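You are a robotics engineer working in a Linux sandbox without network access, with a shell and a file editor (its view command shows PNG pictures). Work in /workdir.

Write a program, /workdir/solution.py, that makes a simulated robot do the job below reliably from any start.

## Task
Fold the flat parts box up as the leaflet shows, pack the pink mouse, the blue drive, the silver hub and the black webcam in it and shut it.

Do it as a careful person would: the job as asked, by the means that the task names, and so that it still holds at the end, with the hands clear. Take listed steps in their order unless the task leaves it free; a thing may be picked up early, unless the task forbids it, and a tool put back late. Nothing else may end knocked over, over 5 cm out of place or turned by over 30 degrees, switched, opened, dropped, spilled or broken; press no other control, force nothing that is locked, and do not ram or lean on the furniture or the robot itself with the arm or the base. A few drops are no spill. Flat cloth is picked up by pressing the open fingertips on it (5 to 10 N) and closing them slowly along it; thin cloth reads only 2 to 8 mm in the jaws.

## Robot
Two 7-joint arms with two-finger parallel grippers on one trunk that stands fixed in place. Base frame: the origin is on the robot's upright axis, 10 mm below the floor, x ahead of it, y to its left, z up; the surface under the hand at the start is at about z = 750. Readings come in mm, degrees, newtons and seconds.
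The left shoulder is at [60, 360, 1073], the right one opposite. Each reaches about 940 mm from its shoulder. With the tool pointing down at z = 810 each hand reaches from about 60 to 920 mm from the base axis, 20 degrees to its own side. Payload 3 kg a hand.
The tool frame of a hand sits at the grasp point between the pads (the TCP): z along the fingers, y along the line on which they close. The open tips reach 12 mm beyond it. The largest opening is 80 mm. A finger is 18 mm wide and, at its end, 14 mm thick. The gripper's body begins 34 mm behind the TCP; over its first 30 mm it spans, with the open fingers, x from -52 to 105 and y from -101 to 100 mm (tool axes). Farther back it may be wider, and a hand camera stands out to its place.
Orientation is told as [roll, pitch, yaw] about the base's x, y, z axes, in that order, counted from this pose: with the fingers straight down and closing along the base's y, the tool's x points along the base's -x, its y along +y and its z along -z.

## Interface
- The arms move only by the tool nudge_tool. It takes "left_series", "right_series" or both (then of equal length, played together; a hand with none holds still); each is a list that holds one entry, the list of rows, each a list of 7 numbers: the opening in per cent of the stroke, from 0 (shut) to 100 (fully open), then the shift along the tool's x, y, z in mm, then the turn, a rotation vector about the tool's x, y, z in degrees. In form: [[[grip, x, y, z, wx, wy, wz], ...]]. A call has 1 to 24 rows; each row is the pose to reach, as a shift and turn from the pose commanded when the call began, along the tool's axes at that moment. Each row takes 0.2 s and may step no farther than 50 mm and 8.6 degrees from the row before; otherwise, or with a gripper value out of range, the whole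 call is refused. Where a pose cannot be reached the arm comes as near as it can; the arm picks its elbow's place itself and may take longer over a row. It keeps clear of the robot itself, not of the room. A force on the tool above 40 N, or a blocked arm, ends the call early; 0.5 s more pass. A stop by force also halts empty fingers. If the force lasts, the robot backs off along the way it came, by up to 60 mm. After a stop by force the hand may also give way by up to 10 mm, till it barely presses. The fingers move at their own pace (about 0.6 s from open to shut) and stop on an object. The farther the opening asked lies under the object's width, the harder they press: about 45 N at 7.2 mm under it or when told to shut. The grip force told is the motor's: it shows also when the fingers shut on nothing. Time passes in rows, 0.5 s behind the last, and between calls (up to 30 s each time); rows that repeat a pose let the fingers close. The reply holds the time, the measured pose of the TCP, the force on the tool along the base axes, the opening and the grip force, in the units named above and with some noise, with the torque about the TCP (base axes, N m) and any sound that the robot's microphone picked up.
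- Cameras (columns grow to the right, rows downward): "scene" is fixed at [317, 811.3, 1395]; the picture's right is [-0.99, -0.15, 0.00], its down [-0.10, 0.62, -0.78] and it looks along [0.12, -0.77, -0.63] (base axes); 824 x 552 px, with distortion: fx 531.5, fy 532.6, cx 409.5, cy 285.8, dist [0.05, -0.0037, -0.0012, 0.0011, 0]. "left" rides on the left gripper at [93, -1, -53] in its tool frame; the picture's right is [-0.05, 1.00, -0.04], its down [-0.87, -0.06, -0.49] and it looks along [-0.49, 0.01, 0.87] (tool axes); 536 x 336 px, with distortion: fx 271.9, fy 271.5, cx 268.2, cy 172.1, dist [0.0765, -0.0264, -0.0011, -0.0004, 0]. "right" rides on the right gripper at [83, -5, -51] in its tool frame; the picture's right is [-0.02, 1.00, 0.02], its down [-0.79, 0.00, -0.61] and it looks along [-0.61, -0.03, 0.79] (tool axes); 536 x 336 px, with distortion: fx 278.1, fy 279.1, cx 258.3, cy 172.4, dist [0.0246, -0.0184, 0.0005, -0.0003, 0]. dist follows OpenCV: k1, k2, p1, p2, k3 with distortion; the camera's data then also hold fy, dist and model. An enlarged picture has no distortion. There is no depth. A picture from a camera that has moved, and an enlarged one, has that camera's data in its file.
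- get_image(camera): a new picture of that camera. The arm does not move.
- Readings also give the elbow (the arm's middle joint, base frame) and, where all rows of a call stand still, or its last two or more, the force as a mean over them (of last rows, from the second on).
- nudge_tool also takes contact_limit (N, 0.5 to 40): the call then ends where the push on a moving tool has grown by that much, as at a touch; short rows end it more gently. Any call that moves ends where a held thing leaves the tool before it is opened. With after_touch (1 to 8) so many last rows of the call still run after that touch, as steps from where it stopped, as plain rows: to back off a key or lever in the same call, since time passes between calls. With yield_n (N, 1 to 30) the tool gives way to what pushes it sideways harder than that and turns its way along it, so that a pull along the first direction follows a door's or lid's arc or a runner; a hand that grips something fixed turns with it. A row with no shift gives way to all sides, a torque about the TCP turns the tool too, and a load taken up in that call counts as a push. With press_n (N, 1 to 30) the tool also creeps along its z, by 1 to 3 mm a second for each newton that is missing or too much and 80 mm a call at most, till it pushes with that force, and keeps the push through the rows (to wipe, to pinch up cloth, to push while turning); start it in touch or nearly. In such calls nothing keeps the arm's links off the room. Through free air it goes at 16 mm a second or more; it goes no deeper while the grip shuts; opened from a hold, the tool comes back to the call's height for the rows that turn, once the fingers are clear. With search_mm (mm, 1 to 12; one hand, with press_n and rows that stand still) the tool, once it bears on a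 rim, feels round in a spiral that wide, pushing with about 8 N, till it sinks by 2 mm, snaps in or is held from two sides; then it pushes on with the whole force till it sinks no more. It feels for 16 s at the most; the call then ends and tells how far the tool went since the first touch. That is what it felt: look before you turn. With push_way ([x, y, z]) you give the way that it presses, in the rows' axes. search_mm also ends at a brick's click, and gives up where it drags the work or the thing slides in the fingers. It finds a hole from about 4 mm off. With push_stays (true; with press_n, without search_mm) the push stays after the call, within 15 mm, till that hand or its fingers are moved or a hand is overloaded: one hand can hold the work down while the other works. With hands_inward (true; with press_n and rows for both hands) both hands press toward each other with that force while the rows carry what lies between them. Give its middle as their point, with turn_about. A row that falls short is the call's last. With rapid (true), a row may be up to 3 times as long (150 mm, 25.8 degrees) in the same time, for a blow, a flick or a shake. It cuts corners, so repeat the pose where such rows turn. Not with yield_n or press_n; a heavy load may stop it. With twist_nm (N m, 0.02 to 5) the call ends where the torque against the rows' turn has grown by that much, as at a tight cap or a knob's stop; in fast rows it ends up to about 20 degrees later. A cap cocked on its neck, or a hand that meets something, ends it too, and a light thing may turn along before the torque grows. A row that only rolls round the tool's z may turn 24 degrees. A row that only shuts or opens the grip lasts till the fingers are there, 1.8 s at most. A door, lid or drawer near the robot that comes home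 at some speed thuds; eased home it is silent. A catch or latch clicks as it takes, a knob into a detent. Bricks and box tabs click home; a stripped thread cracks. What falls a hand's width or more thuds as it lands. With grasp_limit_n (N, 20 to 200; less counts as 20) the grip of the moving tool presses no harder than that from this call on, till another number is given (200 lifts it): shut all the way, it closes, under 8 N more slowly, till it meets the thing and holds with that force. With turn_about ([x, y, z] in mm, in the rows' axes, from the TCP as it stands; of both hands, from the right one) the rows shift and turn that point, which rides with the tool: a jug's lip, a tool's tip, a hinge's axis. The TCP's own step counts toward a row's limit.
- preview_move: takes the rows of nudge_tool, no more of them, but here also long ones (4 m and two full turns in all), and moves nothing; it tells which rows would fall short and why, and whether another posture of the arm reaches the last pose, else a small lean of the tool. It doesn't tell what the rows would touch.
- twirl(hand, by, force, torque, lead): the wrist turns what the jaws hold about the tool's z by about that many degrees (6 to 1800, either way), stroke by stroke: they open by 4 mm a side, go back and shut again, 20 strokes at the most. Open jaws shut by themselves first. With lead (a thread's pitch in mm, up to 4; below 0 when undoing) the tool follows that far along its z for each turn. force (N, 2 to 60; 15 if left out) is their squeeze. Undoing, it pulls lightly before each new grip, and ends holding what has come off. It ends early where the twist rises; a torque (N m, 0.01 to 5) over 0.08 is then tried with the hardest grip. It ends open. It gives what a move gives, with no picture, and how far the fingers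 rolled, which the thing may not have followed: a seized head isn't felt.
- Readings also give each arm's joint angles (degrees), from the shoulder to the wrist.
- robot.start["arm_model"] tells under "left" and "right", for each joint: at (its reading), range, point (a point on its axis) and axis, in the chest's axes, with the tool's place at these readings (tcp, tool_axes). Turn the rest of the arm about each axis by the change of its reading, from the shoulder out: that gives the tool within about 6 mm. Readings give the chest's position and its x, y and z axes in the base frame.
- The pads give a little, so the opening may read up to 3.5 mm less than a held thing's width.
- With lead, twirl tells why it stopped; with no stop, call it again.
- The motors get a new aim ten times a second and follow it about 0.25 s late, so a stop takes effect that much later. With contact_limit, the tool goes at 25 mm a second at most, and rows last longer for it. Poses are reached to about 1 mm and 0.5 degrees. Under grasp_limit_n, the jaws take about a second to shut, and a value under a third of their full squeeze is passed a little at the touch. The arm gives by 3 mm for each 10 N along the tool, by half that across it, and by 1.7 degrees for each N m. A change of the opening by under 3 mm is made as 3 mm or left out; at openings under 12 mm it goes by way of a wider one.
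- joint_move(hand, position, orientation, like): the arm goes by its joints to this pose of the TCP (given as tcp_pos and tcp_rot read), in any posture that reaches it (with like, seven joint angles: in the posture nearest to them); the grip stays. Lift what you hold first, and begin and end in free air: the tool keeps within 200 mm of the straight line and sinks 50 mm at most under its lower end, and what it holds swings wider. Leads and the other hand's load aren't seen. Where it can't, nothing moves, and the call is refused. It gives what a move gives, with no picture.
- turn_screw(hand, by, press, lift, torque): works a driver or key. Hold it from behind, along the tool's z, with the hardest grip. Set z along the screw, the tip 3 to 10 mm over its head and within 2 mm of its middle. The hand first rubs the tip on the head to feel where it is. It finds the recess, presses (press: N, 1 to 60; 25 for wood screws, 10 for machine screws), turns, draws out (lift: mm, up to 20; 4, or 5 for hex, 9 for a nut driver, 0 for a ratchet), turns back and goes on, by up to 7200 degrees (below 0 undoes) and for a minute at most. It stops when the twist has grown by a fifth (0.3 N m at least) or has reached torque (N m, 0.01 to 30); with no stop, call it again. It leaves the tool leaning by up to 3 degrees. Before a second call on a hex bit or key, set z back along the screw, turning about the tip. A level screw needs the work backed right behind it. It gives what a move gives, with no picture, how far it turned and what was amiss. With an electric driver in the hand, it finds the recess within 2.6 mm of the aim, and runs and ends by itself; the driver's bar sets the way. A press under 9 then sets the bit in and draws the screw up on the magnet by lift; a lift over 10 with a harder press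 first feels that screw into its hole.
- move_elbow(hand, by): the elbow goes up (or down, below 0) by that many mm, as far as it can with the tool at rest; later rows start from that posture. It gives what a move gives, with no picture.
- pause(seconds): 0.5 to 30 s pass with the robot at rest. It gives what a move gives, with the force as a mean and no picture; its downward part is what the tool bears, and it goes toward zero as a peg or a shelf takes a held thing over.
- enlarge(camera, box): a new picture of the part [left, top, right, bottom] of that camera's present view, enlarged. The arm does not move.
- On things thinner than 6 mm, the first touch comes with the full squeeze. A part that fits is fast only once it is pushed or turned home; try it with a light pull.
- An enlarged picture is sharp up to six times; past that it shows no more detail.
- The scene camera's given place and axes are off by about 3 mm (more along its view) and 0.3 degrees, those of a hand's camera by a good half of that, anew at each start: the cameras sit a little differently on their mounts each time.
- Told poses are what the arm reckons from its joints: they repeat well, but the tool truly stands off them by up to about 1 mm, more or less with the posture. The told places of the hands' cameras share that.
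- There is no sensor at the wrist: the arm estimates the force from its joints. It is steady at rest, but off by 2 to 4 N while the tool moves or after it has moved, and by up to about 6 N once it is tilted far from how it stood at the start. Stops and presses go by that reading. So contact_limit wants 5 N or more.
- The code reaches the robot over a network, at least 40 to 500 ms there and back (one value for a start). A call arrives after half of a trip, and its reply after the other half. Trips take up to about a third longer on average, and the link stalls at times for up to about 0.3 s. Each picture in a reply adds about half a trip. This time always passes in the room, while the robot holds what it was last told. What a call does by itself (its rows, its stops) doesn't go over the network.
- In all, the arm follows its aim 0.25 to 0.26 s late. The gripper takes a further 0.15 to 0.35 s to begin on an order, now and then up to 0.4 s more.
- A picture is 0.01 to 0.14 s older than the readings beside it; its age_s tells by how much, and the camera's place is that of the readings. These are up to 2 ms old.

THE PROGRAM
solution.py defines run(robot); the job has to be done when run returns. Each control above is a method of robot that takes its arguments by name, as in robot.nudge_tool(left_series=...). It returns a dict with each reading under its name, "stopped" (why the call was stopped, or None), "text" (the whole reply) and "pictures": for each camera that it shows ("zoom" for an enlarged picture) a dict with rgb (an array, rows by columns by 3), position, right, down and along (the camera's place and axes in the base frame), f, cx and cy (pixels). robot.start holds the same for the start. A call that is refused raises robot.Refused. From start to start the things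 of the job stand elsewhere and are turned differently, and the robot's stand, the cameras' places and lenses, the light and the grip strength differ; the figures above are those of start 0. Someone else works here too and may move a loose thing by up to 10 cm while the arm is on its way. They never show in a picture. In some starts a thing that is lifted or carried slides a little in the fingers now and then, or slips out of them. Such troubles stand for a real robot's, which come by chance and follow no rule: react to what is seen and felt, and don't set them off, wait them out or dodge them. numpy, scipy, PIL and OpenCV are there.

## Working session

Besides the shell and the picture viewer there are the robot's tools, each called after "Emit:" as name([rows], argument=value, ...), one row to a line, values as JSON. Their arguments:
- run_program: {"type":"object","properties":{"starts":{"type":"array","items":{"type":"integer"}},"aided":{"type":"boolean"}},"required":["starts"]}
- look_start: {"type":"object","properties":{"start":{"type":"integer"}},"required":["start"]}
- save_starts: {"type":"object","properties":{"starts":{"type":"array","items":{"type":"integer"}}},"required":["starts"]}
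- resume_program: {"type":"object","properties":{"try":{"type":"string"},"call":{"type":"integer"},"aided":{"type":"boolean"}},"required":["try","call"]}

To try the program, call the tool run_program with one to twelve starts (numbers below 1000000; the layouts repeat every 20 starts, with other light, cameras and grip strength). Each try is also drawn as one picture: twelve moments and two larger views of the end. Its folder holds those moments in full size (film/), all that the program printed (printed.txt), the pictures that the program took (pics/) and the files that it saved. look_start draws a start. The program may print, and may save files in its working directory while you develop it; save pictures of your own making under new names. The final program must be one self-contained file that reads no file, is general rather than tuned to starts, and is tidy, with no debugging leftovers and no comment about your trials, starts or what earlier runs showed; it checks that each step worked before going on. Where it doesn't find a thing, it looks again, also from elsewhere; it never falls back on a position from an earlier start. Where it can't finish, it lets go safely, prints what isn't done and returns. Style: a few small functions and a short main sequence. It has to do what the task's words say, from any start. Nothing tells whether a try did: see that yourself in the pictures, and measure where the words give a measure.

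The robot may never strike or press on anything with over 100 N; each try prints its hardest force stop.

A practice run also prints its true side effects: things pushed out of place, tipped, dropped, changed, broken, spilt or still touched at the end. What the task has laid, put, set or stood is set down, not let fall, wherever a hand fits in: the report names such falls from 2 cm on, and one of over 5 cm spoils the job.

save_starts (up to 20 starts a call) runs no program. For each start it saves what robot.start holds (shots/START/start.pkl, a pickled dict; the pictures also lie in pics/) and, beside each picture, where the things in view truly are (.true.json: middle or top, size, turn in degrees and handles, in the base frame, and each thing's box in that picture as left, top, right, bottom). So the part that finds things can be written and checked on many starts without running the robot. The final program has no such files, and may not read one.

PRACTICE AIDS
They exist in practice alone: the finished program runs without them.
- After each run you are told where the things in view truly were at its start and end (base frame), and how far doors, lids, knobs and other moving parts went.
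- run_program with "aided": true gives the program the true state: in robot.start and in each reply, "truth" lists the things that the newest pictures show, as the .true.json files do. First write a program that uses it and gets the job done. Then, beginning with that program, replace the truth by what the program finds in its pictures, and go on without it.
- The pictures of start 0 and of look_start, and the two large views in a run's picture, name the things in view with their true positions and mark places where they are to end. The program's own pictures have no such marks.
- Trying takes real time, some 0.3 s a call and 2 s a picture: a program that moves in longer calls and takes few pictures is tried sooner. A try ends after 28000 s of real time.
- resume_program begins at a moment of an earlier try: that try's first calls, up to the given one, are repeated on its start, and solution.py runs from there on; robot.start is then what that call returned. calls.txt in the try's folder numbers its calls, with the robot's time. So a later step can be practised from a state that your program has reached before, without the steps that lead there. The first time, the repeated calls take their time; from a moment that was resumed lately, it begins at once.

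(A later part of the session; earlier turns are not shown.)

```bash
cd /workdir && cat src/10_geometry.py src/20_blank.py src/30_arm.py src/40_plan.py
```

```text
"""Fold the flat parts box, pack the four things in it and shut it.

Lengths are in mm and angles in degrees. The box frame has its origin on the table under the
middle of the box's floor, y toward the lid and z up.
"""
import re
from collections import namedtuple
from contextlib import suppress
from functools import cached_property
from itertools import cycle, islice, product, tee

import cv2
import numpy as np
from scipy import ndimage
from scipy.optimize import least_squares
from scipy.spatial.distance import cdist
from scipy.spatial.transform import Rotation


class Trouble(Exception):
    """A step did not work out."""


# ---------------------------------------------------------------- geometry

def vec(*values):
    return np.array(values, float)


X, Y, UP = np.eye(3)
TOOL_DOWN = np.diag([-1.0, 1.0, -1.0])
TIP, FINGER, OPEN = 12.0, 13.0, 80.0  # tips beyond the TCP, their thickness, widest opening
Pose = namedtuple("Pose", "p R gap")


def turn(axis, angle):
    return Rotation.from_rotvec(np.multiply.outer(angle, axis), degrees=True).as_matrix()


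def heading(angle):
    return vec(np.cos(np.radians(angle)), np.sin(np.radians(angle)), 0)


def azimuth(v):
    return np.degrees(np.arctan2(v[..., 1], v[..., 0]))


def half_turns_off(angle):
    """The angle, brought between -90 and 90 by half turns."""
    return (angle + 90) % 180 - 90


def norm(v):
    return np.linalg.norm(v, axis=-1)


def along(corners, spacing):
    """Points along the line through the corners."""
    corners = np.asarray(corners, float)
    return np.vstack([np.linspace(a, b, int(norm(b - a) / spacing) + 2)
                      for a, b in zip(corners, corners[1:])])


def square_grid(reach, spacing):
    steps = np.arange(-reach, reach + spacing / 2, spacing)
    return np.dstack(np.meshgrid(steps, steps, 0))


def box_distance(points, low, high):
    """Signed distance of points from an axis-aligned box."""
    out = np.maximum(np.subtract(low, points), np.subtract(points, high))
    return norm(np.maximum(out, 0)) + np.minimum(out.max(-1), 0)


def tool(camera, lean=0, toward=0):
    """Tool axes: fingers down, camera toward one azimuth, wrist leaning toward another."""
    return turn(heading(toward + 90), lean) @ turn(UP, camera - 180) @ TOOL_DOWN


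def tips(point, R, gap, side=None):
    """The pose with the middle of the fingertips at the point or, given a side (an azimuth),
    the gripping edge of the fingertip on that side."""
    y = 0 if side is None else gap / 2 * np.sign(R[:, 1] @ heading(side))
    return Pose(point - R @ vec(0, y, TIP), R, gap)


def finger_back(point, R, gap, side):
    """The pose with the outer edge of the fingertip on that side at the point."""
    return tips(point, R, gap + 2 * FINGER, side)._replace(gap=gap)


def tip_of(pose):
    return pose.p + TIP * pose.R[:, 2]


def shifted(pose, by):
    return pose._replace(p=pose.p + by)


def swung(pivot, axis, angle):
    """The frame that is turned about the line through the pivot."""
    R = turn(axis, angle)
    return Frame(pivot - R @ pivot, R=R)


class Frame:
    """A place with its axes."""

    def __init__(self, origin, yaw=0.0, R=None):
        self.origin, self.R = np.array(origin, float), turn(UP, yaw) if R is None else R
        self.yaw = azimuth(self.R[:, 0])

    def to_base(self, points):
        return np.asarray(points, float) @ self.R.T + self.origin

    def to_local(self, points):
        return (np.asarray(points, float) - self.origin) @ self.R

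    def place(self, pose):
        return Pose(self.to_base(pose.p), self.R @ pose.R, pose.gap)

    def relative(self, pose):
        return Pose(self.to_local(pose.p), self.R.T @ pose.R, pose.gap)

    def moved(self, x, y, yaw, z=0.0):
        return Frame(self.origin + (x, y, z), self.yaw + yaw)

    def distance(self, other, radius):
        """How far a point that far from the origin lies from its place in the other frame."""
        return norm(other.origin - self.origin) + radius * norm(other.R[:, 0] - self.R[:, 0])


# ---------------------------------------------------------------- the blank

CARD, WALL = 3.0, 45.0  # its thickness, and the height of the box's walls
Panel = namedtuple("Panel", "parent outward hinge outline")


def mirrored(half):
    return half + [(-x, y) for x, y in reversed(half)]


def cut_blank():
    """The panels as they lie flat: parent, azimuth away from it, place of the crease, outline."""
    panels = {
        "floor": Panel(None, 0, 0, mirrored([(101.5, -81.5), (101.5, 81.5)])),
        "front wall": Panel("floor", -90, 81.5, mirrored([(102.5, -126.5), (102.5, -81.5)])),
        "wall top": Panel("front wall", -90, 126.5, mirrored([(98.5, -133.3), (98.5, -126.5)])),
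        "inner wall": Panel("wall top", -90, 133.3, mirrored([(95.5, -175.3), (98.5, -133.3)])),
        "back wall": Panel("floor", 90, 81.5, mirrored([(101, 81.5), (101, 126.5)])),
        "lid": Panel("back wall", 90, 126.5, mirrored([(97.2, 126.5), (97.2, 279.3)])),
        "flap": Panel("lid", 90, 279.3, mirrored([(91.5, 279.3), (80, 315.5)])),
    }
    for side, sign, outward in (("right", 1, 0), ("left", -1, 180)):
        for name, parent, way, hinge, outline in (
            ("side", "floor", outward, 101.5,
             [(101.5, -78.3), (146.5, -78.3), (146.5, 78.3), (101.5, 78.3)]),
            ("back ear", f"{side} side", 90, 78.3,
             [(104, 78.3), (144.5, 78.3), (144.5, 110), (134.5, 130), (104, 130)]),
            ("front ear", f"{side} side", -90, 78.3,
             [(104, -136.5), (134, -136.5), (144, -116), (144, -78.3), (104, -78.3)]),
            ("wing", "lid", outward, 97.2,
             [(97.2, 131.5), (106, 134), (118, 146), (133.2, 172), (133.2, 258), (97.2, 272)]),
        ):
            panels[f"{side} {name}"] = Panel(parent, way, hinge,
                                             [(sign * x, y) for x, y in outline][::sign])
    return panels


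PANELS = cut_blank()
COVER = ("back wall", "lid", "left wing", "right wing", "flap")  # still free once the tray is locked


def panel_frame(name, angles):
    """The frame that takes the flat panel to its place at these crease angles."""
    frame = Frame((0, 0, 0))
    while (panel := PANELS[name]).parent:
        pivot = heading(panel.outward) * panel.hinge + UP * CARD / 2
        fold = swung(pivot, heading(panel.outward - 90), angles.get(name, 0))
        frame, name = Frame(fold.to_base(frame.origin), R=fold.R @ frame.R), panel.parent
    return frame


def folded(name, angles, points=None):
    """Where points of a panel (its outline if none are given) are at these crease angles."""
    if points is None:
        points = [(*corner, CARD / 2) for corner in PANELS[name].outline]
    return panel_frame(name, angles).to_base(points)


def sprung(angle):
    """About where a crease comes to rest after it was bent to that angle."""
    return 0.59 * (angle - 12)


def edges(angles, spacing=12):
    """Points along the edges of all panels."""
    outlines = [folded(name, angles) for name in PANELS]
    return np.vstack([along([*corners, corners[0]], spacing) for corners in outlines])


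def standing_edges(angles):
    points = edges(angles)
    return points[points[:, 2] > 2 * CARD]


def faces(angles):
    """The outlines of both faces of all panels."""
    both = [folded(name, angles, [(*corner, z) for z in (0, CARD) for corner in panel.outline])
            for name, panel in PANELS.items()]
    return [face for corners in both for face in np.split(corners, 2)]


# ---------------------------------------------------------------- the arms

HAND_BOXES = [((-22, -101, -60), (22, 101, -34)), ((-32, -101, -140), (32, 101, -60)),
              ((-52, -40, -80), (-20, 40, -40)), ((20, -12, -95), (80, 12, -55))]
FULL_GRIP = 200
FINGER_BOXES = [((-9, 0, -7), (9, FINGER, TIP)), ((-10, 4, -16), (10, 20, -7)),
                ((-11, 8, -34), (11, 26, -16))]


class Arm:
    """One arm: a model of its links, and the calls that move it. Poses are in the box frame."""

    def __init__(self, cell, name):
        start = cell.robot.start
        self.cell, self.robot, self.name = cell, cell.robot, name
        self.model = {key: np.array(value) for key, value in start["arm_model"][name].items()}
        self.chest = vec(*start["chest position"])
        self.shoulder = self.chest + self.model["point"][0]
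        self.sign = self.model["axis"][0][2]
        self.commanded = hand = cell.box.place(self.measured())
        self.camera = (start["pictures"][name]["position"] - hand.p) @ hand.R
        self.mount = np.zeros(7)  # the camera's error: shift, turn, and pixels lost at an edge
        self.white = None         # the table's colour in that camera

    @property
    def aim(self):
        return self.cell.box.relative(self.commanded)

    @aim.setter
    def aim(self, pose):
        self.commanded = self.cell.box.place(pose)

    def read(self, key):
        return np.array(self.cell.reply[f"{self.name}_{key}"], float)

    def measured(self):
        R = Rotation.from_euler("xyz", self.read("tcp_rot"), degrees=True).as_matrix() @ TOOL_DOWN
        return self.cell.box.relative(Pose(self.read("tcp_pos"), R, float(self.read("finger_gap"))))

    def force(self):
        return self.read("contact_force") @ self.cell.box.R

    def joints(self):
        return self.read("joint angles")

    def links(self, q):
        """Joint points, joint axes, tool place and tool axes for rows of joint angles."""
        R, shift, points, axes = np.tile(np.eye(3), (len(q), 1, 1)), self.chest, [], []
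        model = self.model
        for axis, point, angle in zip(model["axis"], model["point"], (q - model["at"]).T):
            points.append(R @ point + shift)
            axes.append(R @ axis)
            R = R @ turn(axis, angle)
            shift = points[-1] - R @ point
        return np.array(points), np.array(axes), R @ model["tcp"] + shift, R @ model["tool_axes"].T

    def solve(self, poses, swivel=0.0):
        """Joint angles for the poses, and the degrees to spare before a joint's limit."""
        p, R, _ = map(np.array, zip(*map(self.cell.box.place, poses)))
        q = np.tile(vec(0, 15, 0, 120, 0, 50, 0), (len(p), 1))
        bearing = azimuth(p - 200 * R[:, :, 2] - self.shoulder)
        q[:, 0], q[:, 2] = self.sign * bearing - 0.8 * swivel, swivel
        q[:, 6] = self.sign * (bearing - azimuth(R[:, :, 0]) + 180)
        liked = q.copy()
        for pull in [0.6] * 9 + [0] * 3:
            points, axes, at, now = self.links(q)
            error = np.hstack([(p - at) / 300, np.cross(now, R, axis=1).sum(2) / 2])[..., None]
            J = np.dstack([np.cross(axes, at - points) / 300, axes]).transpose(1, 2, 0)
            Jt = J.transpose(0, 2, 1)
            step = np.radians((liked - q) * (0, 0, pull, 0, pull, 0, 0))[..., None]
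            step = (step + Jt @ np.linalg.solve(J @ Jt + 1e-4 * np.eye(6), error - J @ step))[..., 0]
            q += np.degrees(step / np.maximum(1, 2 * np.abs(step).max(1, keepdims=True)))
        q[:, 6] = (q[:, 6] + 225) % 360 - 225
        low, high = self.model["range"].T
        low = np.maximum(low, (-180, -180, -180, 35, -180, -180, -360))  # the elbow stays bent
        spare = np.minimum(q - low, high - q).min(1)
        return q, np.where(norm(error[..., 0]) < 0.003, spare, -90)

    def balls(self, q):
        """The arm as balls (centres, radii): first its foot, last its hand."""
        (_, shoulder, _, elbow, wrist, _, flange), axes, p, R = self.links(np.atleast_2d(q))
        x, y, z = R.transpose(2, 0, 1)
        upper, fore, inward = self.sign * axes[[2, 4, 5]]
        balls = [(shoulder - UP * d, r) for d, r in ((290, 90), (200, 68), (120, 64))]
        balls += [(shoulder + axes[1] * d, 62) for d in (-60, 60)]
        balls += [(shoulder + upper * d, 60) for d in (130, 235)]
        balls += [(elbow + axes[3] * d, 58) for d in (-55, 55)]
        balls += [(wrist - fore * d + inward * s, r) for d, s, r in (
            (295, 0, 58), (220, 0, 58), (175, 45, 45), (130, 72, 35), (90, 82, 35), (50, 88, 36),
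            (0, 82, 50), (0, 35, 50), (0, -5, 50))]
        balls += [(flange - z * d, 48) for d in (145, 107, 71, 35)]
        balls += [(p - z * d + y * s, r) for d, r in ((120, 30), (88, 34), (58, 27))
                  for s in (-77, -38, 0, 38, 77)]
        balls += [(p - z * 62 - x * 28 + y * s, 27) for s in (-25, 25)]
        balls += [(p - z * 140 - y * 62 * self.sign, 28), (p + R @ (self.camera - (3, 0, 8)), 26)]
        return np.stack([ball[0] for ball in balls], 1), vec(*[ball[1] for ball in balls])

    def clearance(self, pose, q, card, things):
        """How far the hand and the forearm stay from points on the card and on things,
        and the fingers from the latter."""
        points = np.vstack([card, things, UP * 1e4])
        local = (points - pose.p) @ pose.R
        boxes = HAND_BOXES + [(self.camera - (22, 18, 26), self.camera + (15, 18, 10))]
        gaps = [box_distance(local, *box).min() for box in boxes]
        local[:, 1] = np.abs(local[:, 1]) - pose.gap / 2
        gaps += [box_distance(local[len(card):], *box).min() for box in FINGER_BOXES]
        centres, radii = self.balls(q)
        return min(*gaps, (cdist(self.cell.box.to_base(points), centres[0]) - radii)[:, :22].min())

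    def jump(self, pose, q):
        """Go to the pose by the joints."""
        p, R, _ = self.cell.box.place(pose)
        angles = Rotation.from_matrix(R @ TOOL_DOWN).as_euler("xyz", degrees=True)
        try:
            self.cell.reply = self.robot.joint_move(hand=self.name, position=p.tolist(),
                                                    orientation=angles.tolist(), like=q.tolist())
        except self.robot.Refused as refusal:
            raise Trouble(f"the {self.name} arm finds no way: {refusal}") from None
        self.aim = pose._replace(gap=self.aim.gap)
        self.check()

    def move(self, *poses, step=30, settle=0, loaded=False, **options):
        """Go through the poses in straight lines, at most step mm a row. Card that gives way in
        the fingers stops the robot as a lost load does; with no load, the move then goes on."""
        path = [self.aim]
        for pose in poses:
            last = path[-1]
            swing = Rotation.from_matrix(last.R.T @ pose.R).as_rotvec(degrees=True)
            count = int(max(norm(pose.p - last.p) / step, norm(swing) / 6)) + 1
            path += [Pose(last.p + (pose.p - last.p) * t, last.R @ turn(swing, t), pose.gap)
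                     for t in np.arange(1, count + 1) / count]
        path = path[1:] + path[-1:] * settle
        while path:
            part, path, (p, R, _) = path[:24], path[24:], self.aim
            rows = vec(*[(np.clip(100 * pose.gap / OPEN, 0, 100), *(pose.p - p) @ R,
                          *Rotation.from_matrix(R.T @ pose.R).as_rotvec(degrees=True)) for pose in part])
            self.cell.reply = self.robot.nudge_tool(**{f"{self.name}_series": [rows.tolist()]}, **options)
            self.aim = part[-1]
            gave_way = re.search(r"row (\d+).*left the tool", self.cell.reply["stopped"] or "")
            if gave_way and not loaded:
                self.sync()
                path = part[int(gave_way[1]) - 1:] + path
            else:
                self.check()

    def check(self):
        reply = self.cell.reply
        if reply["stopped"] or "out of reach" in reply["text"]:
            self.sync()
            raise Trouble(f"the {self.name} arm {reply['stopped'] or 'does not reach'}")

    def sync(self):
        """Take the measured pose as the commanded one; right after a stop and in free air."""
        self.aim = self.measured()._replace(gap=self.aim.gap)

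    def grip(self, gap, **options):
        self.move(self.aim._replace(gap=gap), settle=1, **options)

    def lower(self, height, step):
        """Lower the fingertips to that height, or till something is felt."""
        with suppress(Trouble):
            self.move(shifted(self.aim, UP * (height - tip_of(self.aim)[2])), step=step, contact_limit=7)

    def press(self, way, force, *poses, **options):
        """Push that way with that force while going through the poses."""
        self.move(*poses, press_n=force, push_way=(way @ self.aim.R).tolist(), **options)

    def drag(self, shift):
        """Press on what lies under the fingertips and slide it by that shift."""
        self.press(-UP, 10, settle=6)
        self.press(-UP, 10, shifted(self.aim, shift), step=3)

    def back_off(self, *shifts, step=20):
        """Leave a contact by these shifts, one after the other."""
        self.move(*[shifted(self.aim, by) for by in np.cumsum(shifts, 0)], step=step)
        self.sync()


# ---------------------------------------------------------------- keeping clear

LEAFLET_HALF, LEAFLET_HEIGHT, LEAFLET_SLOPE = 210.0, 265.0, 62.0
ARM_MARGIN, LEAFLET_MARGIN, AMPLE = 22.0, 6.0, 20.0
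VIEW_HEIGHT = 230.0
SWIVELS = vec(0, -30, 30, -55, 55)

# A way to do something: poses to go through, the card's edges at each of them (or at all of
# them), and what else tells this way from the others.
Way = namedtuple("Way", "arm poses card how", defaults=(None, None))


class Cell:
    """The two arms and what is known about the table."""

    def __init__(self, robot):
        self.robot, self.reply = robot, robot.start
        self.box = Frame((0, 0, 745))             # the plain table frame until the box is found
        self.angles = dict.fromkeys(PANELS, 0.0)  # how far each panel is folded
        self.leaflet = Frame((1e4, 0, 0))         # the middle of its foot, with x pointing into it
        self.things = {}                          # frames of the loose things
        self.table = None                         # on its near edge, with x pointing into it
        self.arms = self.left, self.right = Arm(self, "left"), Arm(self, "right")

    def other(self, arm):
        return self.right if arm is self.left else self.left


def leaflet_distance(cell, points):
    x, y, z = np.moveaxis(cell.leaflet.to_local(points), -1, 0)
    cos, sin, _ = heading(LEAFLET_SLOPE)
    face = np.maximum.reduce([z * cos - x * sin, z - LEAFLET_HEIGHT, -x])
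    beside = np.abs(y) - LEAFLET_HALF
    return np.where(beside > 0, np.hypot(np.maximum(face, 0), beside), face)


def room(cell, arm, q, others):
    """For rows of joint angles, the mm to spare from the leaflet, the table, the arm's own
    foot and the other arm in those postures."""
    (centres, radii), (theirs, their_radii) = arm.balls(q), cell.other(arm).balls(others)
    apart = np.min([(cdist(centres.reshape(-1, 3), balls) - their_radii).min(1) for balls in theirs], 0)
    spare = [leaflet_distance(cell, centres) - radii - LEAFLET_MARGIN,
             2 * (centres[:, 3:22, 2] - radii[3:22] - cell.box.origin[2]),
             apart.reshape(len(centres), -1) - radii - ARM_MARGIN]
    spare += [norm(centres[:, 15:] - centres[:, [k]]) - radii[15:] - radii[k] - 10 for k in range(5)]
    return np.min([part.min(1) for part in spare], 0)


def roomy(cell, arm, pose, swivel):
    """The pose or, where it is too tight for a move by the joints, one beside it."""
    shifts = square_grid(80, 40).reshape(-1, 3)
    q, spare = arm.solve([shifted(pose, by) for by in shifts], swivel)
    spare = np.minimum(room(cell, arm, q, cell.other(arm).joints()), 10 * spare)
    return shifted(pose, shifts[np.argmax(spare.clip(max=AMPLE) - norm(shifts) / 40)])


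def travel(cell, arm, pose, swivel=0.0):
    """Take the hand through free air to the pose: by the joints, and in tight places straight."""
    if room(cell, arm, arm.joints(), cell.other(arm).joints()) < AMPLE:
        arm.move(roomy(cell, arm, arm.aim, arm.joints()[2]))
    swing_to(cell, arm, roomy(cell, arm, pose, swivel), swivel)
    if norm(arm.aim.p - pose.p) > 1:
        arm.move(pose._replace(gap=arm.aim.gap), settle=1)


def swing_to(cell, arm, pose, swivel):
    """Go to the pose by the joints, by a detour if the direct way is tight."""
    start, end = arm.joints(), arm.solve([pose], swivel)[0][0]
    lowest = cell.box.origin[2] + min(arm.aim.p[2], pose.p[2]) - 12

    def spare_along(a, b):
        t = np.linspace(0, 1, 13)[:, None, None]
        path = (a * (1 - t) + b * t).reshape(-1, 7)
        return np.minimum(room(cell, arm, path, cell.other(arm).joints()),
                          2 * (arm.links(path)[2][:, 2] - lowest)).reshape(13, -1)

    direct = spare_along(start, end)
    enough = min(direct[0, 0], direct[-1, 0], AMPLE) - 3
    if direct.min() < enough:
        detours = [Pose(p + vec(dx, -arm.sign * dy, dz) @ cell.box.R, cell.box.R.T @ R, pose.gap)
                   for p, R in product((arm.aim.p, pose.p), arm.links(np.linspace(start, end, 5))[3])
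                   for dx, dy, dz in product((-80, 0, 80), (0, 70, 160), (20, 110))]
        via, spare = arm.solve(detours)
        spare = np.min([spare_along(start, via).min(0), spare_along(via, end).min(0), 3 * spare], 0)
        best = np.argmax(np.minimum(spare, enough) - (norm(via - start) + norm(via - end)) / 200)
        if max(spare[best], direct.min()) < min(enough, -8):
            raise Trouble(f"the {arm.name} arm has no clear way")
        if spare[best] > direct.min():
            arm.jump(detours[best], via[best])
    arm.jump(pose, end)


def safe_height(cell):
    """The height at which the fingertips pass over the card and see it well."""
    return standing_edges(cell.angles)[:, 2].max(initial=70) + 40


def rise(cell, arm, height=None):
    """Lift the fingertips straight up to a safe height."""
    missing = (height or safe_height(cell)) - tip_of(arm.measured())[2]
    if missing > 3:
        arm.back_off(UP * missing)


def let_go(cell, arm):
    if arm.aim.gap < 32:
        arm.grip(max(32, arm.measured().gap + 8))
    while arm.read("grip_force") > 2 and arm.aim.gap < OPEN:
        arm.grip(min(arm.aim.gap + 12, OPEN))
    rise(cell, arm)


def withdraw(cell):
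    """Open and lift both hands, whatever they were doing."""
    for arm in cell.arms[::-1]:
        with suppress(Trouble):
            let_go(cell, arm)


def described(step, *arguments):
    return ": ".join([step.__name__.replace("_", " "), *arguments])


def attempt(cell, step, *arguments, tries=5):
    """Do the step; where it goes wrong, take the hands off and begin it again."""
    for remaining in reversed(range(tries)):
        try:
            return step(cell, *arguments)
        except Trouble as trouble:
            print(f"{described(step, *arguments)} failed: {trouble}")
            withdraw(cell)
            if not remaining:
                raise


def overhead(cell, arm, x, y, height):
    """The pose over a place in the base frame, with the camera looking away from the robot."""
    return tips(cell.box.to_local((x, y, cell.box.origin[2] + height)), tool(180 - cell.box.yaw),
                arm.aim.gap)


def parking(cell, arm):
    return overhead(cell, arm, 440, -arm.sign * 520, 280)


def stand_by(cell, arm):
    """Take the arm to its own side, out of the other one's way."""
    if norm(parking(cell, arm).p - arm.aim.p) > 30:
        rise(cell, arm)
        travel(cell, arm, parking(cell, arm))


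def hovering(cell, pose):
    return shifted(pose, UP * max(0, safe_height(cell) - tip_of(pose)[2]))


def upright(pose, height=0):
    """The pose with the fingers straight down over the same point, at least that high."""
    x, y, z = tip_of(pose)
    return tips(vec(x, y, max(z, height)), tool(azimuth(pose.R[:, 0])), pose.gap)


def rate(cell, way, alone, things, helper):
    """How well the arm goes that way (-inf: not at all), with the best swivel of its elbow and
    the pose to begin from."""
    arm, other, above = way.arm, cell.other(way.arm), hovering(cell, way.poses[0])
    others = other.solve([parking(cell, other)])[0] if alone else other.joints()
    path = [upright(above, VIEW_HEIGHT), upright(above)] * alone + [above, *way.poses]
    q, spare = arm.solve(path * len(SWIVELS), np.repeat(SWIVELS, len(path)))
    spare = np.minimum(room(cell, arm, q, others), 3 * (spare - 2)).reshape(len(SWIVELS), -1).min(1)
    q = q.reshape(len(SWIVELS), -1, 7)
    spare = np.minimum(spare.clip(max=AMPLE), 85 - np.abs(np.diff(q, axis=1)).max((1, 2)))
    cards = way.card or [standing_edges(cell.angles)]
    for k in np.flatnonzero(spare > -8):
        spare[k] = min(spare[k], 4 * min(map(arm.clearance, way.poses, q[k, -len(way.poses):],
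                                             cycle(cards), cycle([things]))))
    scores = np.where(spare > -8, spare - np.abs(SWIVELS) / 12, -np.inf)
    if helper:
        scores += room(cell, arm, q[:, -1], other.solve(helper)[0]).clip(max=5)
    return scores.max(), SWIVELS[np.argmax(scores)], path[0]


def reach(cell, ways, alone=True, touching=None, helper=()):
    """Choose one of the ways, of equal ones the first, and take its hand over its first pose.
    Unless the other hand is needed where it is, that one makes room. Helper tells poses that
    the other hand is to take while this one stays at the way's end."""
    things = cell.box.to_local(thing_points(cell, but=touching))
    if touching:
        walls = (standing_edges(cell.angles) + square_grid(4, 8)[:, :, None]).reshape(-1, 3)
        things = np.vstack([things, walls, walls * (1, 1, 0.25)])
    scores, swivels, begins = zip(*[rate(cell, way, alone, things, helper) for way in ways])
    for k in np.argsort(np.linspace(0, 8, len(ways)) - scores)[:np.isfinite(scores).sum()]:
        if alone:
            stand_by(cell, cell.other(ways[k].arm))
        rise(cell, ways[k].arm)
        with suppress(Trouble):
            travel(cell, ways[k].arm, begins[k], swivels[k])
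            return ways[k]
    raise Trouble("no hand finds room")


def descend(cell, arm, pose, **options):
    """Come down to the pose from over it, with the fingers set before."""
    arm.move(hovering(cell, pose))
    arm.grip(pose.gap)
    arm.move(shifted(pose, UP * 25), step=20, **options)
    arm.move(pose, step=8, **options)
```

```bash
cd /workdir && cat src/62_tray.py src/64_lid.py
```

```text
# ---------------------------------------------------------------- making the tray

# For each work: a good x, y and yaw of the box, and places of a wrist (arm, x, y) with the least
# and the greatest distance that they may have from its shoulder.
WORK = {
    "tray": (vec(530, 150, -2), [("left", -140, 90, 230, 750), ("left", -330, -80, 200, 750),
                                 ("left", 100, -180, 300, 780), ("right", 150, -90, 300, 845),
                                 ("right", -250, -80, 200, 720)]),
    "lid": (vec(540, 150, -14), [("left", -100, 215, 335, 750), ("left", 100, -170, 300, 760),
                                 ("left", 100, 215, 300, 760), ("right", 0, -70, 300, 750)]),
}


def sign_of(name):
    """1 for a panel on the right, -1 for one on the left."""
    return np.sign(PANELS[name].outline[0][0])


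def tipped(name, angle):
    """The floor's frame when it is tipped up about that panel's crease."""
    panel = PANELS[name]
    frame = swung(heading(panel.outward) * panel.hinge + UP * CARD / 2, heading(panel.outward + 90), angle)
    return Frame(frame.origin + UP * angle / 27, R=frame.R)


def side_grip(name, y, camera, lean):
    """The pose that holds a side upright by its faces, leaning along it."""
    return tips(vec(PANELS[name].hinge * sign_of(name), y, 26), tool(camera, lean, 90), 0)


def over_wall(x, camera, y, z, lean, gap, side=None):
    """A pose at the front wall, leaning away from the box."""
    return tips(vec(x, y, z), tool(camera, lean, -90), gap, side)


def grip_card(arm, name):
    arm.grip(0, grasp_limit_n=FULL_GRIP)
    if arm.measured().gap < 1:
        raise Trouble(f"the {name} is not in the fingers")


def take_hold(cell, way, name):
    """Grip the side or wall at the way's first pose. The hand rises with the edge of a side that
    its fingers bring upright."""
    grip, angles = way.poses[0], np.arange(min(cell.angles[name], 88), 90, 5)
    poses = [shifted(grip, WALL * (sin - 1) * UP)._replace(gap=2 * WALL * cos + 6)
             for cos, sin, _ in map(heading, angles)]
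    descend(cell, way.arm, poses[0]._replace(gap=min(poses[0].gap + 26, OPEN)))
    way.arm.move(*poses, grip._replace(gap=9), settle=1)
    grip_card(way.arm, name)
    return way


def hold_down(cell, way, force):
    """Press on the card at the way's first pose, and keep pressing."""
    descend(cell, way.arm, way.poses[0])
    way.arm.press(-UP, force, settle=8, push_stays=True)


def at_left_edge(camera, angle, below, lean=-1):
    """The pose with the back of a finger at the left side's edge and its tip that far below it."""
    R = tool(camera, lean, 180)
    edge = folded("left side", {"left side": angle}, (-146.5, -12, 0))
    return finger_back(edge + below * R[:, 2], R, 14, 0)


def rub_edge_up(cell, camera):
    """Push on the flat side's edge and take it up by friction. Where the finger loses it, the
    blank is slid a little, as the table's edge may be in the way."""
    holder, arm = cell.arms
    poses = [at_left_edge(camera, angle, 0.7) for angle in (0, 8, 16, 24, 32, 45)]
    descend(cell, arm, shifted(poses[0], -4.5 * X))
    arm.move(shifted(poses[0], 2 * X), step=3)
    arm.press(X, 16, settle=6)
    arm.aim = poses[0]
    arm.press(X, 16, *poses[1:3], step=3)
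    if arm.force()[0] > -5:
        rise(cell, arm)
        holder.drag(-10 * X)
        raise Trouble("the left side's edge slips off")
    arm.press(X, 13, *poses[3:5], step=3)
    arm.move(poses[5], step=4)
    arm.back_off(-35 * X)


def raise_left_side(cell):
    """The left hand holds the blank down while the right one pushes the side upright."""
    ways = [Way(cell.right, [at_left_edge(camera, angle, 9, angle / 4 - 4) for angle in range(15, 100, 10)],
                how=camera) for camera in (-90, 90)]
    holds = [Way(cell.left, [tips(vec(x, 12, CARD + lean / 10), tool(toward + flip, lean, toward), OPEN)])
             for x, lean, toward, flip in product((15, 35), (15, 25), (0, 30), (0, 180))]
    hold_down(cell, approach(cell, holds, "left side", helper=ways[0].poses[::4]), 26)
    arm, poses, _, camera = reach(cell, ways, alone=False)
    if cell.angles["left side"] < 13:
        rub_edge_up(cell, camera)
    arm.move(shifted(poses[0], vec(-14, 0, 30)), shifted(poses[0], -14 * X), step=15, settle=2)
    arm.move(*[shifted(pose, 2 * X) for pose in poses], step=5)
    arm.back_off(-45 * X)
    cell.angles["left side"] = sprung(92)
    withdraw(cell)
    confirm(cell, cell.left, "left side", 36)


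def work_place(cell, work):
    """A place for the box that is on the table, clear of the rest, and in reach for that work."""
    box, outline, things = cell.box, edges(cell.angles, 25), thing_points(cell)[:, :2]
    support = vec((-128, -82, 0), (-128, 82, 0), (-80, 280, 0))
    elbow_room = along([(205, -130, 0), (205, 250, 0), (120, 340, 0)], 30)
    liked, needs = WORK[work]
    shoulders = vec(*[getattr(cell, need[0]).shoulder for need in needs])
    *wrists, nearest, farthest = vec(*[need[1:] for need in needs]).T

    def from_things(frame):
        return cdist(frame.to_base(outline)[:, :2], things).min()

    def cost(shift):
        frame = box.moved(*shift)
        away = norm((frame.to_base(np.column_stack([*wrists, nearest * 0])) - shoulders)[:, :2])
        lacking = vec(-cell.table.to_local(frame.to_base(support))[:, 0].min(),
                      -leaflet_distance(cell, frame.to_base(elbow_room)).min(),
                      np.maximum(nearest - away, away - farthest).max(), 28 - from_things(frame),
                      8 - min(from_things(box.moved(*shift * t)) for t in (0.3, 0.65)))
        return (norm((vec(*frame.origin[:2], frame.yaw) - liked) * (1, 0.6, 4))
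                + lacking.clip(0) @ (8, 8, 5, 12, 30))

    best = min(vec(*product(range(-120, 121, 20), range(-120, 161, 20), range(-66, 25, 6))), key=cost)
    return box.moved(*min(best + vec(*product((-7, 0, 7), (-7, 0, 7), (-2, 0, 2))), key=cost))


def place_box(cell, work):
    """Slide the box by a raised side to where the hands can do that work."""
    goal, card, ways = work_place(cell, work), standing_edges(cell.angles), []
    side = "right side" if cell.angles["right side"] > 45 else "left side"
    stages = [Frame(cell.box.to_local(goal.origin) * t + UP * z, (goal.yaw - cell.box.yaw) * t)
              for t, z in ((0, 0), (0, 2), (0.33, 2), (0.67, 2), (1, 2), (1, 0))]
    for arm, y, camera in product(cell.arms, (45, 0), (90, -90)):
        grip = side_grip(side, y, camera, 0)
        ways.append(Way(arm, [stage.place(grip) for stage in stages],
                        [stage.to_base(card) for stage in stages]))
    arm, poses, *_ = take_hold(cell, approach(cell, ways), side)
    arm.move(*poses, step=12)
    cell.box = Frame(cell.box.to_base(stages[-1].origin), cell.box.yaw + stages[-1].yaw)
    let_go(cell, arm)


def raise_right_side(cell):
    """The left hand keeps the side on the table while the right one tips the floor up and back."""
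    angles, hinge = np.linspace(0, 50, 8), -PANELS["left side"].hinge * X
    lifts = [tipped("right side", angle).to_base(hinge) - hinge for angle in angles]
    card = tipped("right side", 50).to_base(edges({"right side": 50, "left side": 40}))
    ways = [Way(cell.right, [shifted(side_grip("left side", -30, *how), lift) for lift in lifts])
            for how in product((-90, 90), (-15, 0, -28))]
    holds = [Way(cell.left, [tips(vec(122, 50, 4 + lean / 3), tool(camera, lean, camera + 90), 14)], [card])
             for camera, lean in product((0, 15, -15), (8, 17, 0))]
    right, poses, *_ = take_hold(cell, approach(cell, ways, helper=holds[0].poses), "left side")
    hold_down(cell, reach(cell, holds, alone=False, helper=poses), 22)
    right.move(*poses, step=15)
    rise(cell, cell.left, 60)
    right.move(*poses[::-1], step=15)
    cell.angles["right side"] = sprung(50)
    withdraw(cell)
    confirm(cell, cell.left, "right side", 13)


def hold_side(cell, holder, helper, *loose):
    """Hold the side that leaves the other hand room for those poses."""
    side = "right side" if holder is cell.left else "left side"
    grips = [side_grip(side, *vec(48, camera, lean) * -holder.sign)
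             for camera, lean in product((90, -90), (30, 15))]
    take_hold(cell, approach(cell, [Way(holder, [grip]) for grip in grips], *loose, helper=helper), side)


def flatten_side(cell, name):
    """Sweep the side over and press it down, so that it springs back to upright."""
    def sweeping(camera, angle):
        x, y, z = folded(name, {name: angle}, (143 * sign, 45 * sign, 0))
        lower, wider = vec(13, 3.5) * max(heading(angle)[0], 0)
        return tips(vec(x + (8 + wider) * sign, y, max(z - lower, 2)), tool(camera), 24)

    sign = sign_of(name)
    holder, arm = cell.arms if sign < 0 else cell.arms[::-1]
    ways = [Way(arm, [sweeping(camera, angle) for angle in range(20, 141, 10)]) for camera in (180, 0)]
    hold_side(cell, holder, ways[0].poses[::3], name)
    poses, way = reach(cell, ways, alone=False).poses, vec(-0.37 * sign, 0, -0.93)
    descend(cell, arm, shifted(poses[0], 7 * sign * X))
    arm.move(*poses, step=6)
    for _ in range(6):
        arm.press(way, 29, settle=9)
        if tip_of(arm.measured())[2] < 19.5:
            break
        arm.move(shifted(arm.aim, -6 * way), step=4)
    arm.back_off(-20 * way, -35 * way)
    cell.angles.update({ear: -35 for ear in PANELS if PANELS[ear].parent == name}, **{name: 90})
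    withdraw(cell)
    confirm(cell, cell.left, name, 78)


def ways_to_sweep(cell, arm, name):
    """Ways to push an ear round. On the side that is not held, the hand turns with the ear and
    pushes it near the floor, or that side would give way."""
    def pushing(lean, camera, angle):
        spot = sign_of(name) * (124 if held else 111), -arm.sign * 116, -11 if camera % 180 else -8
        R = tool(camera if held else camera + max(angle, 0), *lean)
        return tips(folded(name, {PANELS[name].parent: 90, name: angle}, spot), R, 0)

    held, away = sign_of(name) == arm.sign, -90 * arm.sign
    angles = np.linspace(min(cell.angles[name], 40) - 42, 172, 20)
    leans = (0, 0), (14, away), (20, away - 45), (20, away + 45), (25, 0)
    return [Way(arm, [pushing(*how, angle) for angle in (*angles, *angles[angles > 65][::-1])])
            for how in product(leans, (away, 180, 0) if held else (180, 0))]


def fold_ear(cell, name):
    """One hand holds the box, the other pushes the ear nearly onto its side: it springs back to square."""
    holder, arm = cell.arms if "front" in name else cell.arms[::-1]
    ways = ways_to_sweep(cell, arm, name)
    hold_side(cell, holder, ways[0].poses[::3], name)
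    poses = reach(cell, ways, alone=False).poses
    descend(cell, arm, poses[0])
    arm.move(*poses, step=10)
    cell.angles[name] = 90
    withdraw(cell)
    confirm(cell, cell.left, name, 60)


def ways_to_tip(cell, name, y, leans, angles):
    """Ways to fold a wall that lies on the table by tipping the floor up, held by its right side."""
    for angle, lean, camera in product(angles, leans, (90, -90)):
        grip, stages = side_grip("right side", y, camera, lean), np.linspace(0, angle, 8)
        yield Way(cell.left, [tipped(name, stage).place(grip) for stage in stages],
                  [tipped(name, stage).to_base(edges({**cell.angles, name: stage})) for stage in stages])


def raise_front_wall(cell):
    """The right hand keeps the wall on the table while the left one tips the floor up and back."""
    holds = [Way(cell.right, [over_wall(-14, -90, -118, 8, lean, 14)]) for lean in (23, 17, 12)]
    ways = list(ways_to_tip(cell, "front wall", 53, (32, 24), (57,)))
    left, poses, *_ = take_hold(cell, approach(cell, ways, helper=holds[0].poses), "right side")
    hold_down(cell, reach(cell, holds, alone=False, helper=poses), 14)
    left.move(*poses)
    cell.right.back_off(vec(0, -20, 20), vec(0, -50, 70))
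    left.move(*poses[::-1])
    cell.angles["front wall"] = sprung(57)
    withdraw(cell)
    confirm(cell, left, "front wall", 14)


def rolling(x, camera, rest):
    """Poses that push the front wall up with the back of one finger, bend the inner wall over
    the ears with it, and bring both fingers down astride the double wall."""
    def pushing(wall, top, lean=25, gap=44):
        R, angles = tool(camera, lean, -90), {"front wall": wall, "wall top": top}
        edge, face = folded("inner wall", angles, [(x, -175, 0), (x, -165, 0)])
        return finger_back(edge + 10 * R[:, 2] if wall < 65 else face, R, gap, 90)

    pushes = [pushing(*stage) for stage in (
        (rest, 0, 15, 16), (max(rest, 48), 0, 22, 30), (62, 2), (75, 4), (88, 10), (90, 35), (90, 60))]
    astride = [over_wall(x, camera, *stage) for stage in (
        (-89, 33, 25, 40, -90), (-85, 30, 15, 37, -90), (-84, 27, 0, 34, -90), (-68.5, 16, 0, 31))]
    return [shifted(pushes[0], -14 * Y), *pushes, *astride]


def rock_home(arm, x, camera):
    """Pinch the double wall and rock it, which draws the inner wall's tabs down into their slots."""
    arm.move(over_wall(x, camera, -70, 7, -10, 28), step=5)
    arm.move(over_wall(x, camera, -73, 7, -10, 0), step=4, settle=3)
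    rocks = 0
    for lean in (-6, -2, 2, 6, *[0, -9] * 8):
        gap = arm.measured().gap
        arm.move(over_wall(x, camera, gap / 2 - 83, 8, lean, 0), step=4, settle=2)
        if rocks == 3:
            return
        rocks += lean == -9 and 2 * CARD < gap < 3.5 * CARD
    raise Trouble("the inner wall does not go home")


def roll_front_wall(cell):
    """Roll the inner wall over the ears and lock it."""
    hold_side(cell, cell.left, rolling(12, 180, 30)[-3:], "front wall")
    card = [standing_edges({**cell.angles, "front wall": 0})]
    arm, poses, _, how = reach(cell, [Way(cell.right, rolling(*how, cell.angles["front wall"]), card, how)
                                      for how in product((12, -20), (180, 0))], alone=False)
    descend(cell, arm, poses[0])
    for pose in poses[1:]:
        arm.move(pose, step=5, grasp_limit_n=FULL_GRIP)
    let_go(cell, cell.left)
    stand_by(cell, cell.left)
    rock_home(arm, *how)
    cell.angles.update({"front wall": 90, "wall top": 90, "inner wall": 90})
    withdraw(cell)


def press_front_wall(cell):
    arm, (top,), *_ = approach(cell, [Way(cell.right, [tips(vec(0, -77, 50), tool(camera), OPEN)])
                                      for camera in (-90, 90)])
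    descend(cell, arm, top)
    arm.move(shifted(top, -3 * UP), step=3)
    arm.press(-UP, 25, settle=12)
    rise(cell, arm)


def raise_back_wall(cell):
    """The lid's weight keeps the wall on the table while the tray is tipped up and back."""
    ways = list(ways_to_tip(cell, "back wall", -20, (-28, -22), (90, 80)))
    arm, poses, *_ = take_hold(cell, approach(cell, ways), "right side")
    arm.move(*poses, *poses[::-1])
    cell.angles["back wall"] = 25
    let_go(cell, arm)
    confirm(cell, arm, "back wall", 12)


# ---------------------------------------------------------------- the lid's wings and flap

LID_SLOPE = 55.0  # of the lid while its panels are gripped
# Where a panel is gripped, how far it is bent, and the lid's slope by then.
BENDS = {"right wing": ((123, 247), 90, LID_SLOPE), "left wing": ((-123, 247), 90, LID_SLOPE),
         "flap": ((0, 299), 116, 2)}


def ways_to_bend(cell, name):
    """Ways to lift the lid by that panel, grip the panel by its faces and turn it about its crease."""
    def holding(toward, camera, slope, angle, gap, short=0):
        flat = tool(toward + camera, 90, toward)
        R = panel_frame(name, {"back wall": max(slope, LID_SLOPE - angle), name: angle}).R @ flat
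        point = vec(*spot, CARD / 2) + short * heading(toward)
        return tips(panel_frame(name, {"back wall": slope, name: angle}).to_base(point), R, gap)

    spot, bend, last_slope = BENDS[name]
    rest = cell.angles["back wall"]
    stages = [(rest, 0, 70, 35), *np.linspace((rest, 0, 70), (LID_SLOPE, 0, 12), 4),
              *np.linspace((LID_SLOPE, 0, 0), (last_slope, bend, 0), 9), (last_slope, 70, 0)]
    cards = [standing_edges({**cell.angles, "back wall": slope, name: angle}) for slope, angle, *_ in stages]
    return [Way(cell.left, [holding(90 - slant * np.sign(spot[0]), camera, *stage) for stage in stages], cards)
            for slant, camera in product((30, 38), (90, -90))]


def bend_panel(cell, name):
    """The right hand holds the tray while the left one bends a panel of the lid."""
    grips = [Way(cell.right, [over_wall(0, camera, -78, 24, 0, 0)]) for camera in (0, 180)]
    take_hold(cell, approach(cell, grips, "back wall"), "front wall")
    arm, poses, *_ = reach(cell, ways_to_bend(cell, name), alone=False)
    descend(cell, arm, poses[0])
    arm.move(*poses[1:5], step=12)
    grip_card(arm, name)
    arm.move(*poses[5:], step=12)
    arm.grip(50)
    arm.back_off(-30 * arm.aim.R[:, 2])
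    _, bend, last_slope = BENDS[name]
    cell.angles.update({name: sprung(bend), "back wall": min(cell.angles["back wall"], last_slope + 8)})
    withdraw(cell)
    confirm(cell, arm, name, sprung(bend) - 15)


def pinching(name, camera, gap, roll=None, height=1):
    """The pose with one fingertip, the anchor, on the lid and the other one at the wing. The hand
    rolls about the anchor as it shuts."""
    outward, roll = PANELS[name].outward, roll or np.interp(gap, (22, 56), (26, 3))
    cos, sin, _ = heading(roll) * (FINGER + gap / 2)
    return tips(vec((47 + cos) * sign_of(name), 215, height + sin), tool(camera, -roll, outward), gap)


def anchored(arm, name, poses, force, rows):
    """Go through the poses, a few at a time, with the anchor pressed down. The box frame is eased
    sideways so that the table's friction takes a share of the pinch."""
    for first in range(0, len(poses), rows):
        arm.press(-UP, force, *poses[first:first + rows], push_stays=True, grasp_limit_n=20)
        box, excess = arm.cell.box, arm.force() * (1, 1, 0) - sign_of(name) * X * force / 5
        arm.cell.box = Frame(box.to_base(excess / 12), box.yaw)


def fold_wing(cell, name):
    """Pinch the bent wing nearly onto the lid: it springs back to square."""
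    card = [standing_edges({**cell.angles, name: 0, "back wall": 0})]
    arm, _, _, camera = approach(cell, [Way(cell.left, [pinching(name, camera, gap) for gap in (68, 22)], card, camera)
                                        for camera in (90, -90)], name)
    poses = [pinching(name, camera, gap) for gap in np.arange(68, 5, -3.1)]
    descend(cell, arm, shifted(poses[0], 8 * UP))
    arm.move(poses[0], step=3)
    anchored(arm, name, poses[:1] * 5, 14, 5)
    arm.aim = poses[0]
    anchored(arm, name, poses[1:], 16, 2)
    anchored(arm, name, [pinching(name, camera, gap, 26) for gap in range(10, 58, 4)], 12, 4)
    arm.back_off(20 * UP, step=6)
    cell.angles[name] = 90
    confirm(cell, arm, name, 82)
```

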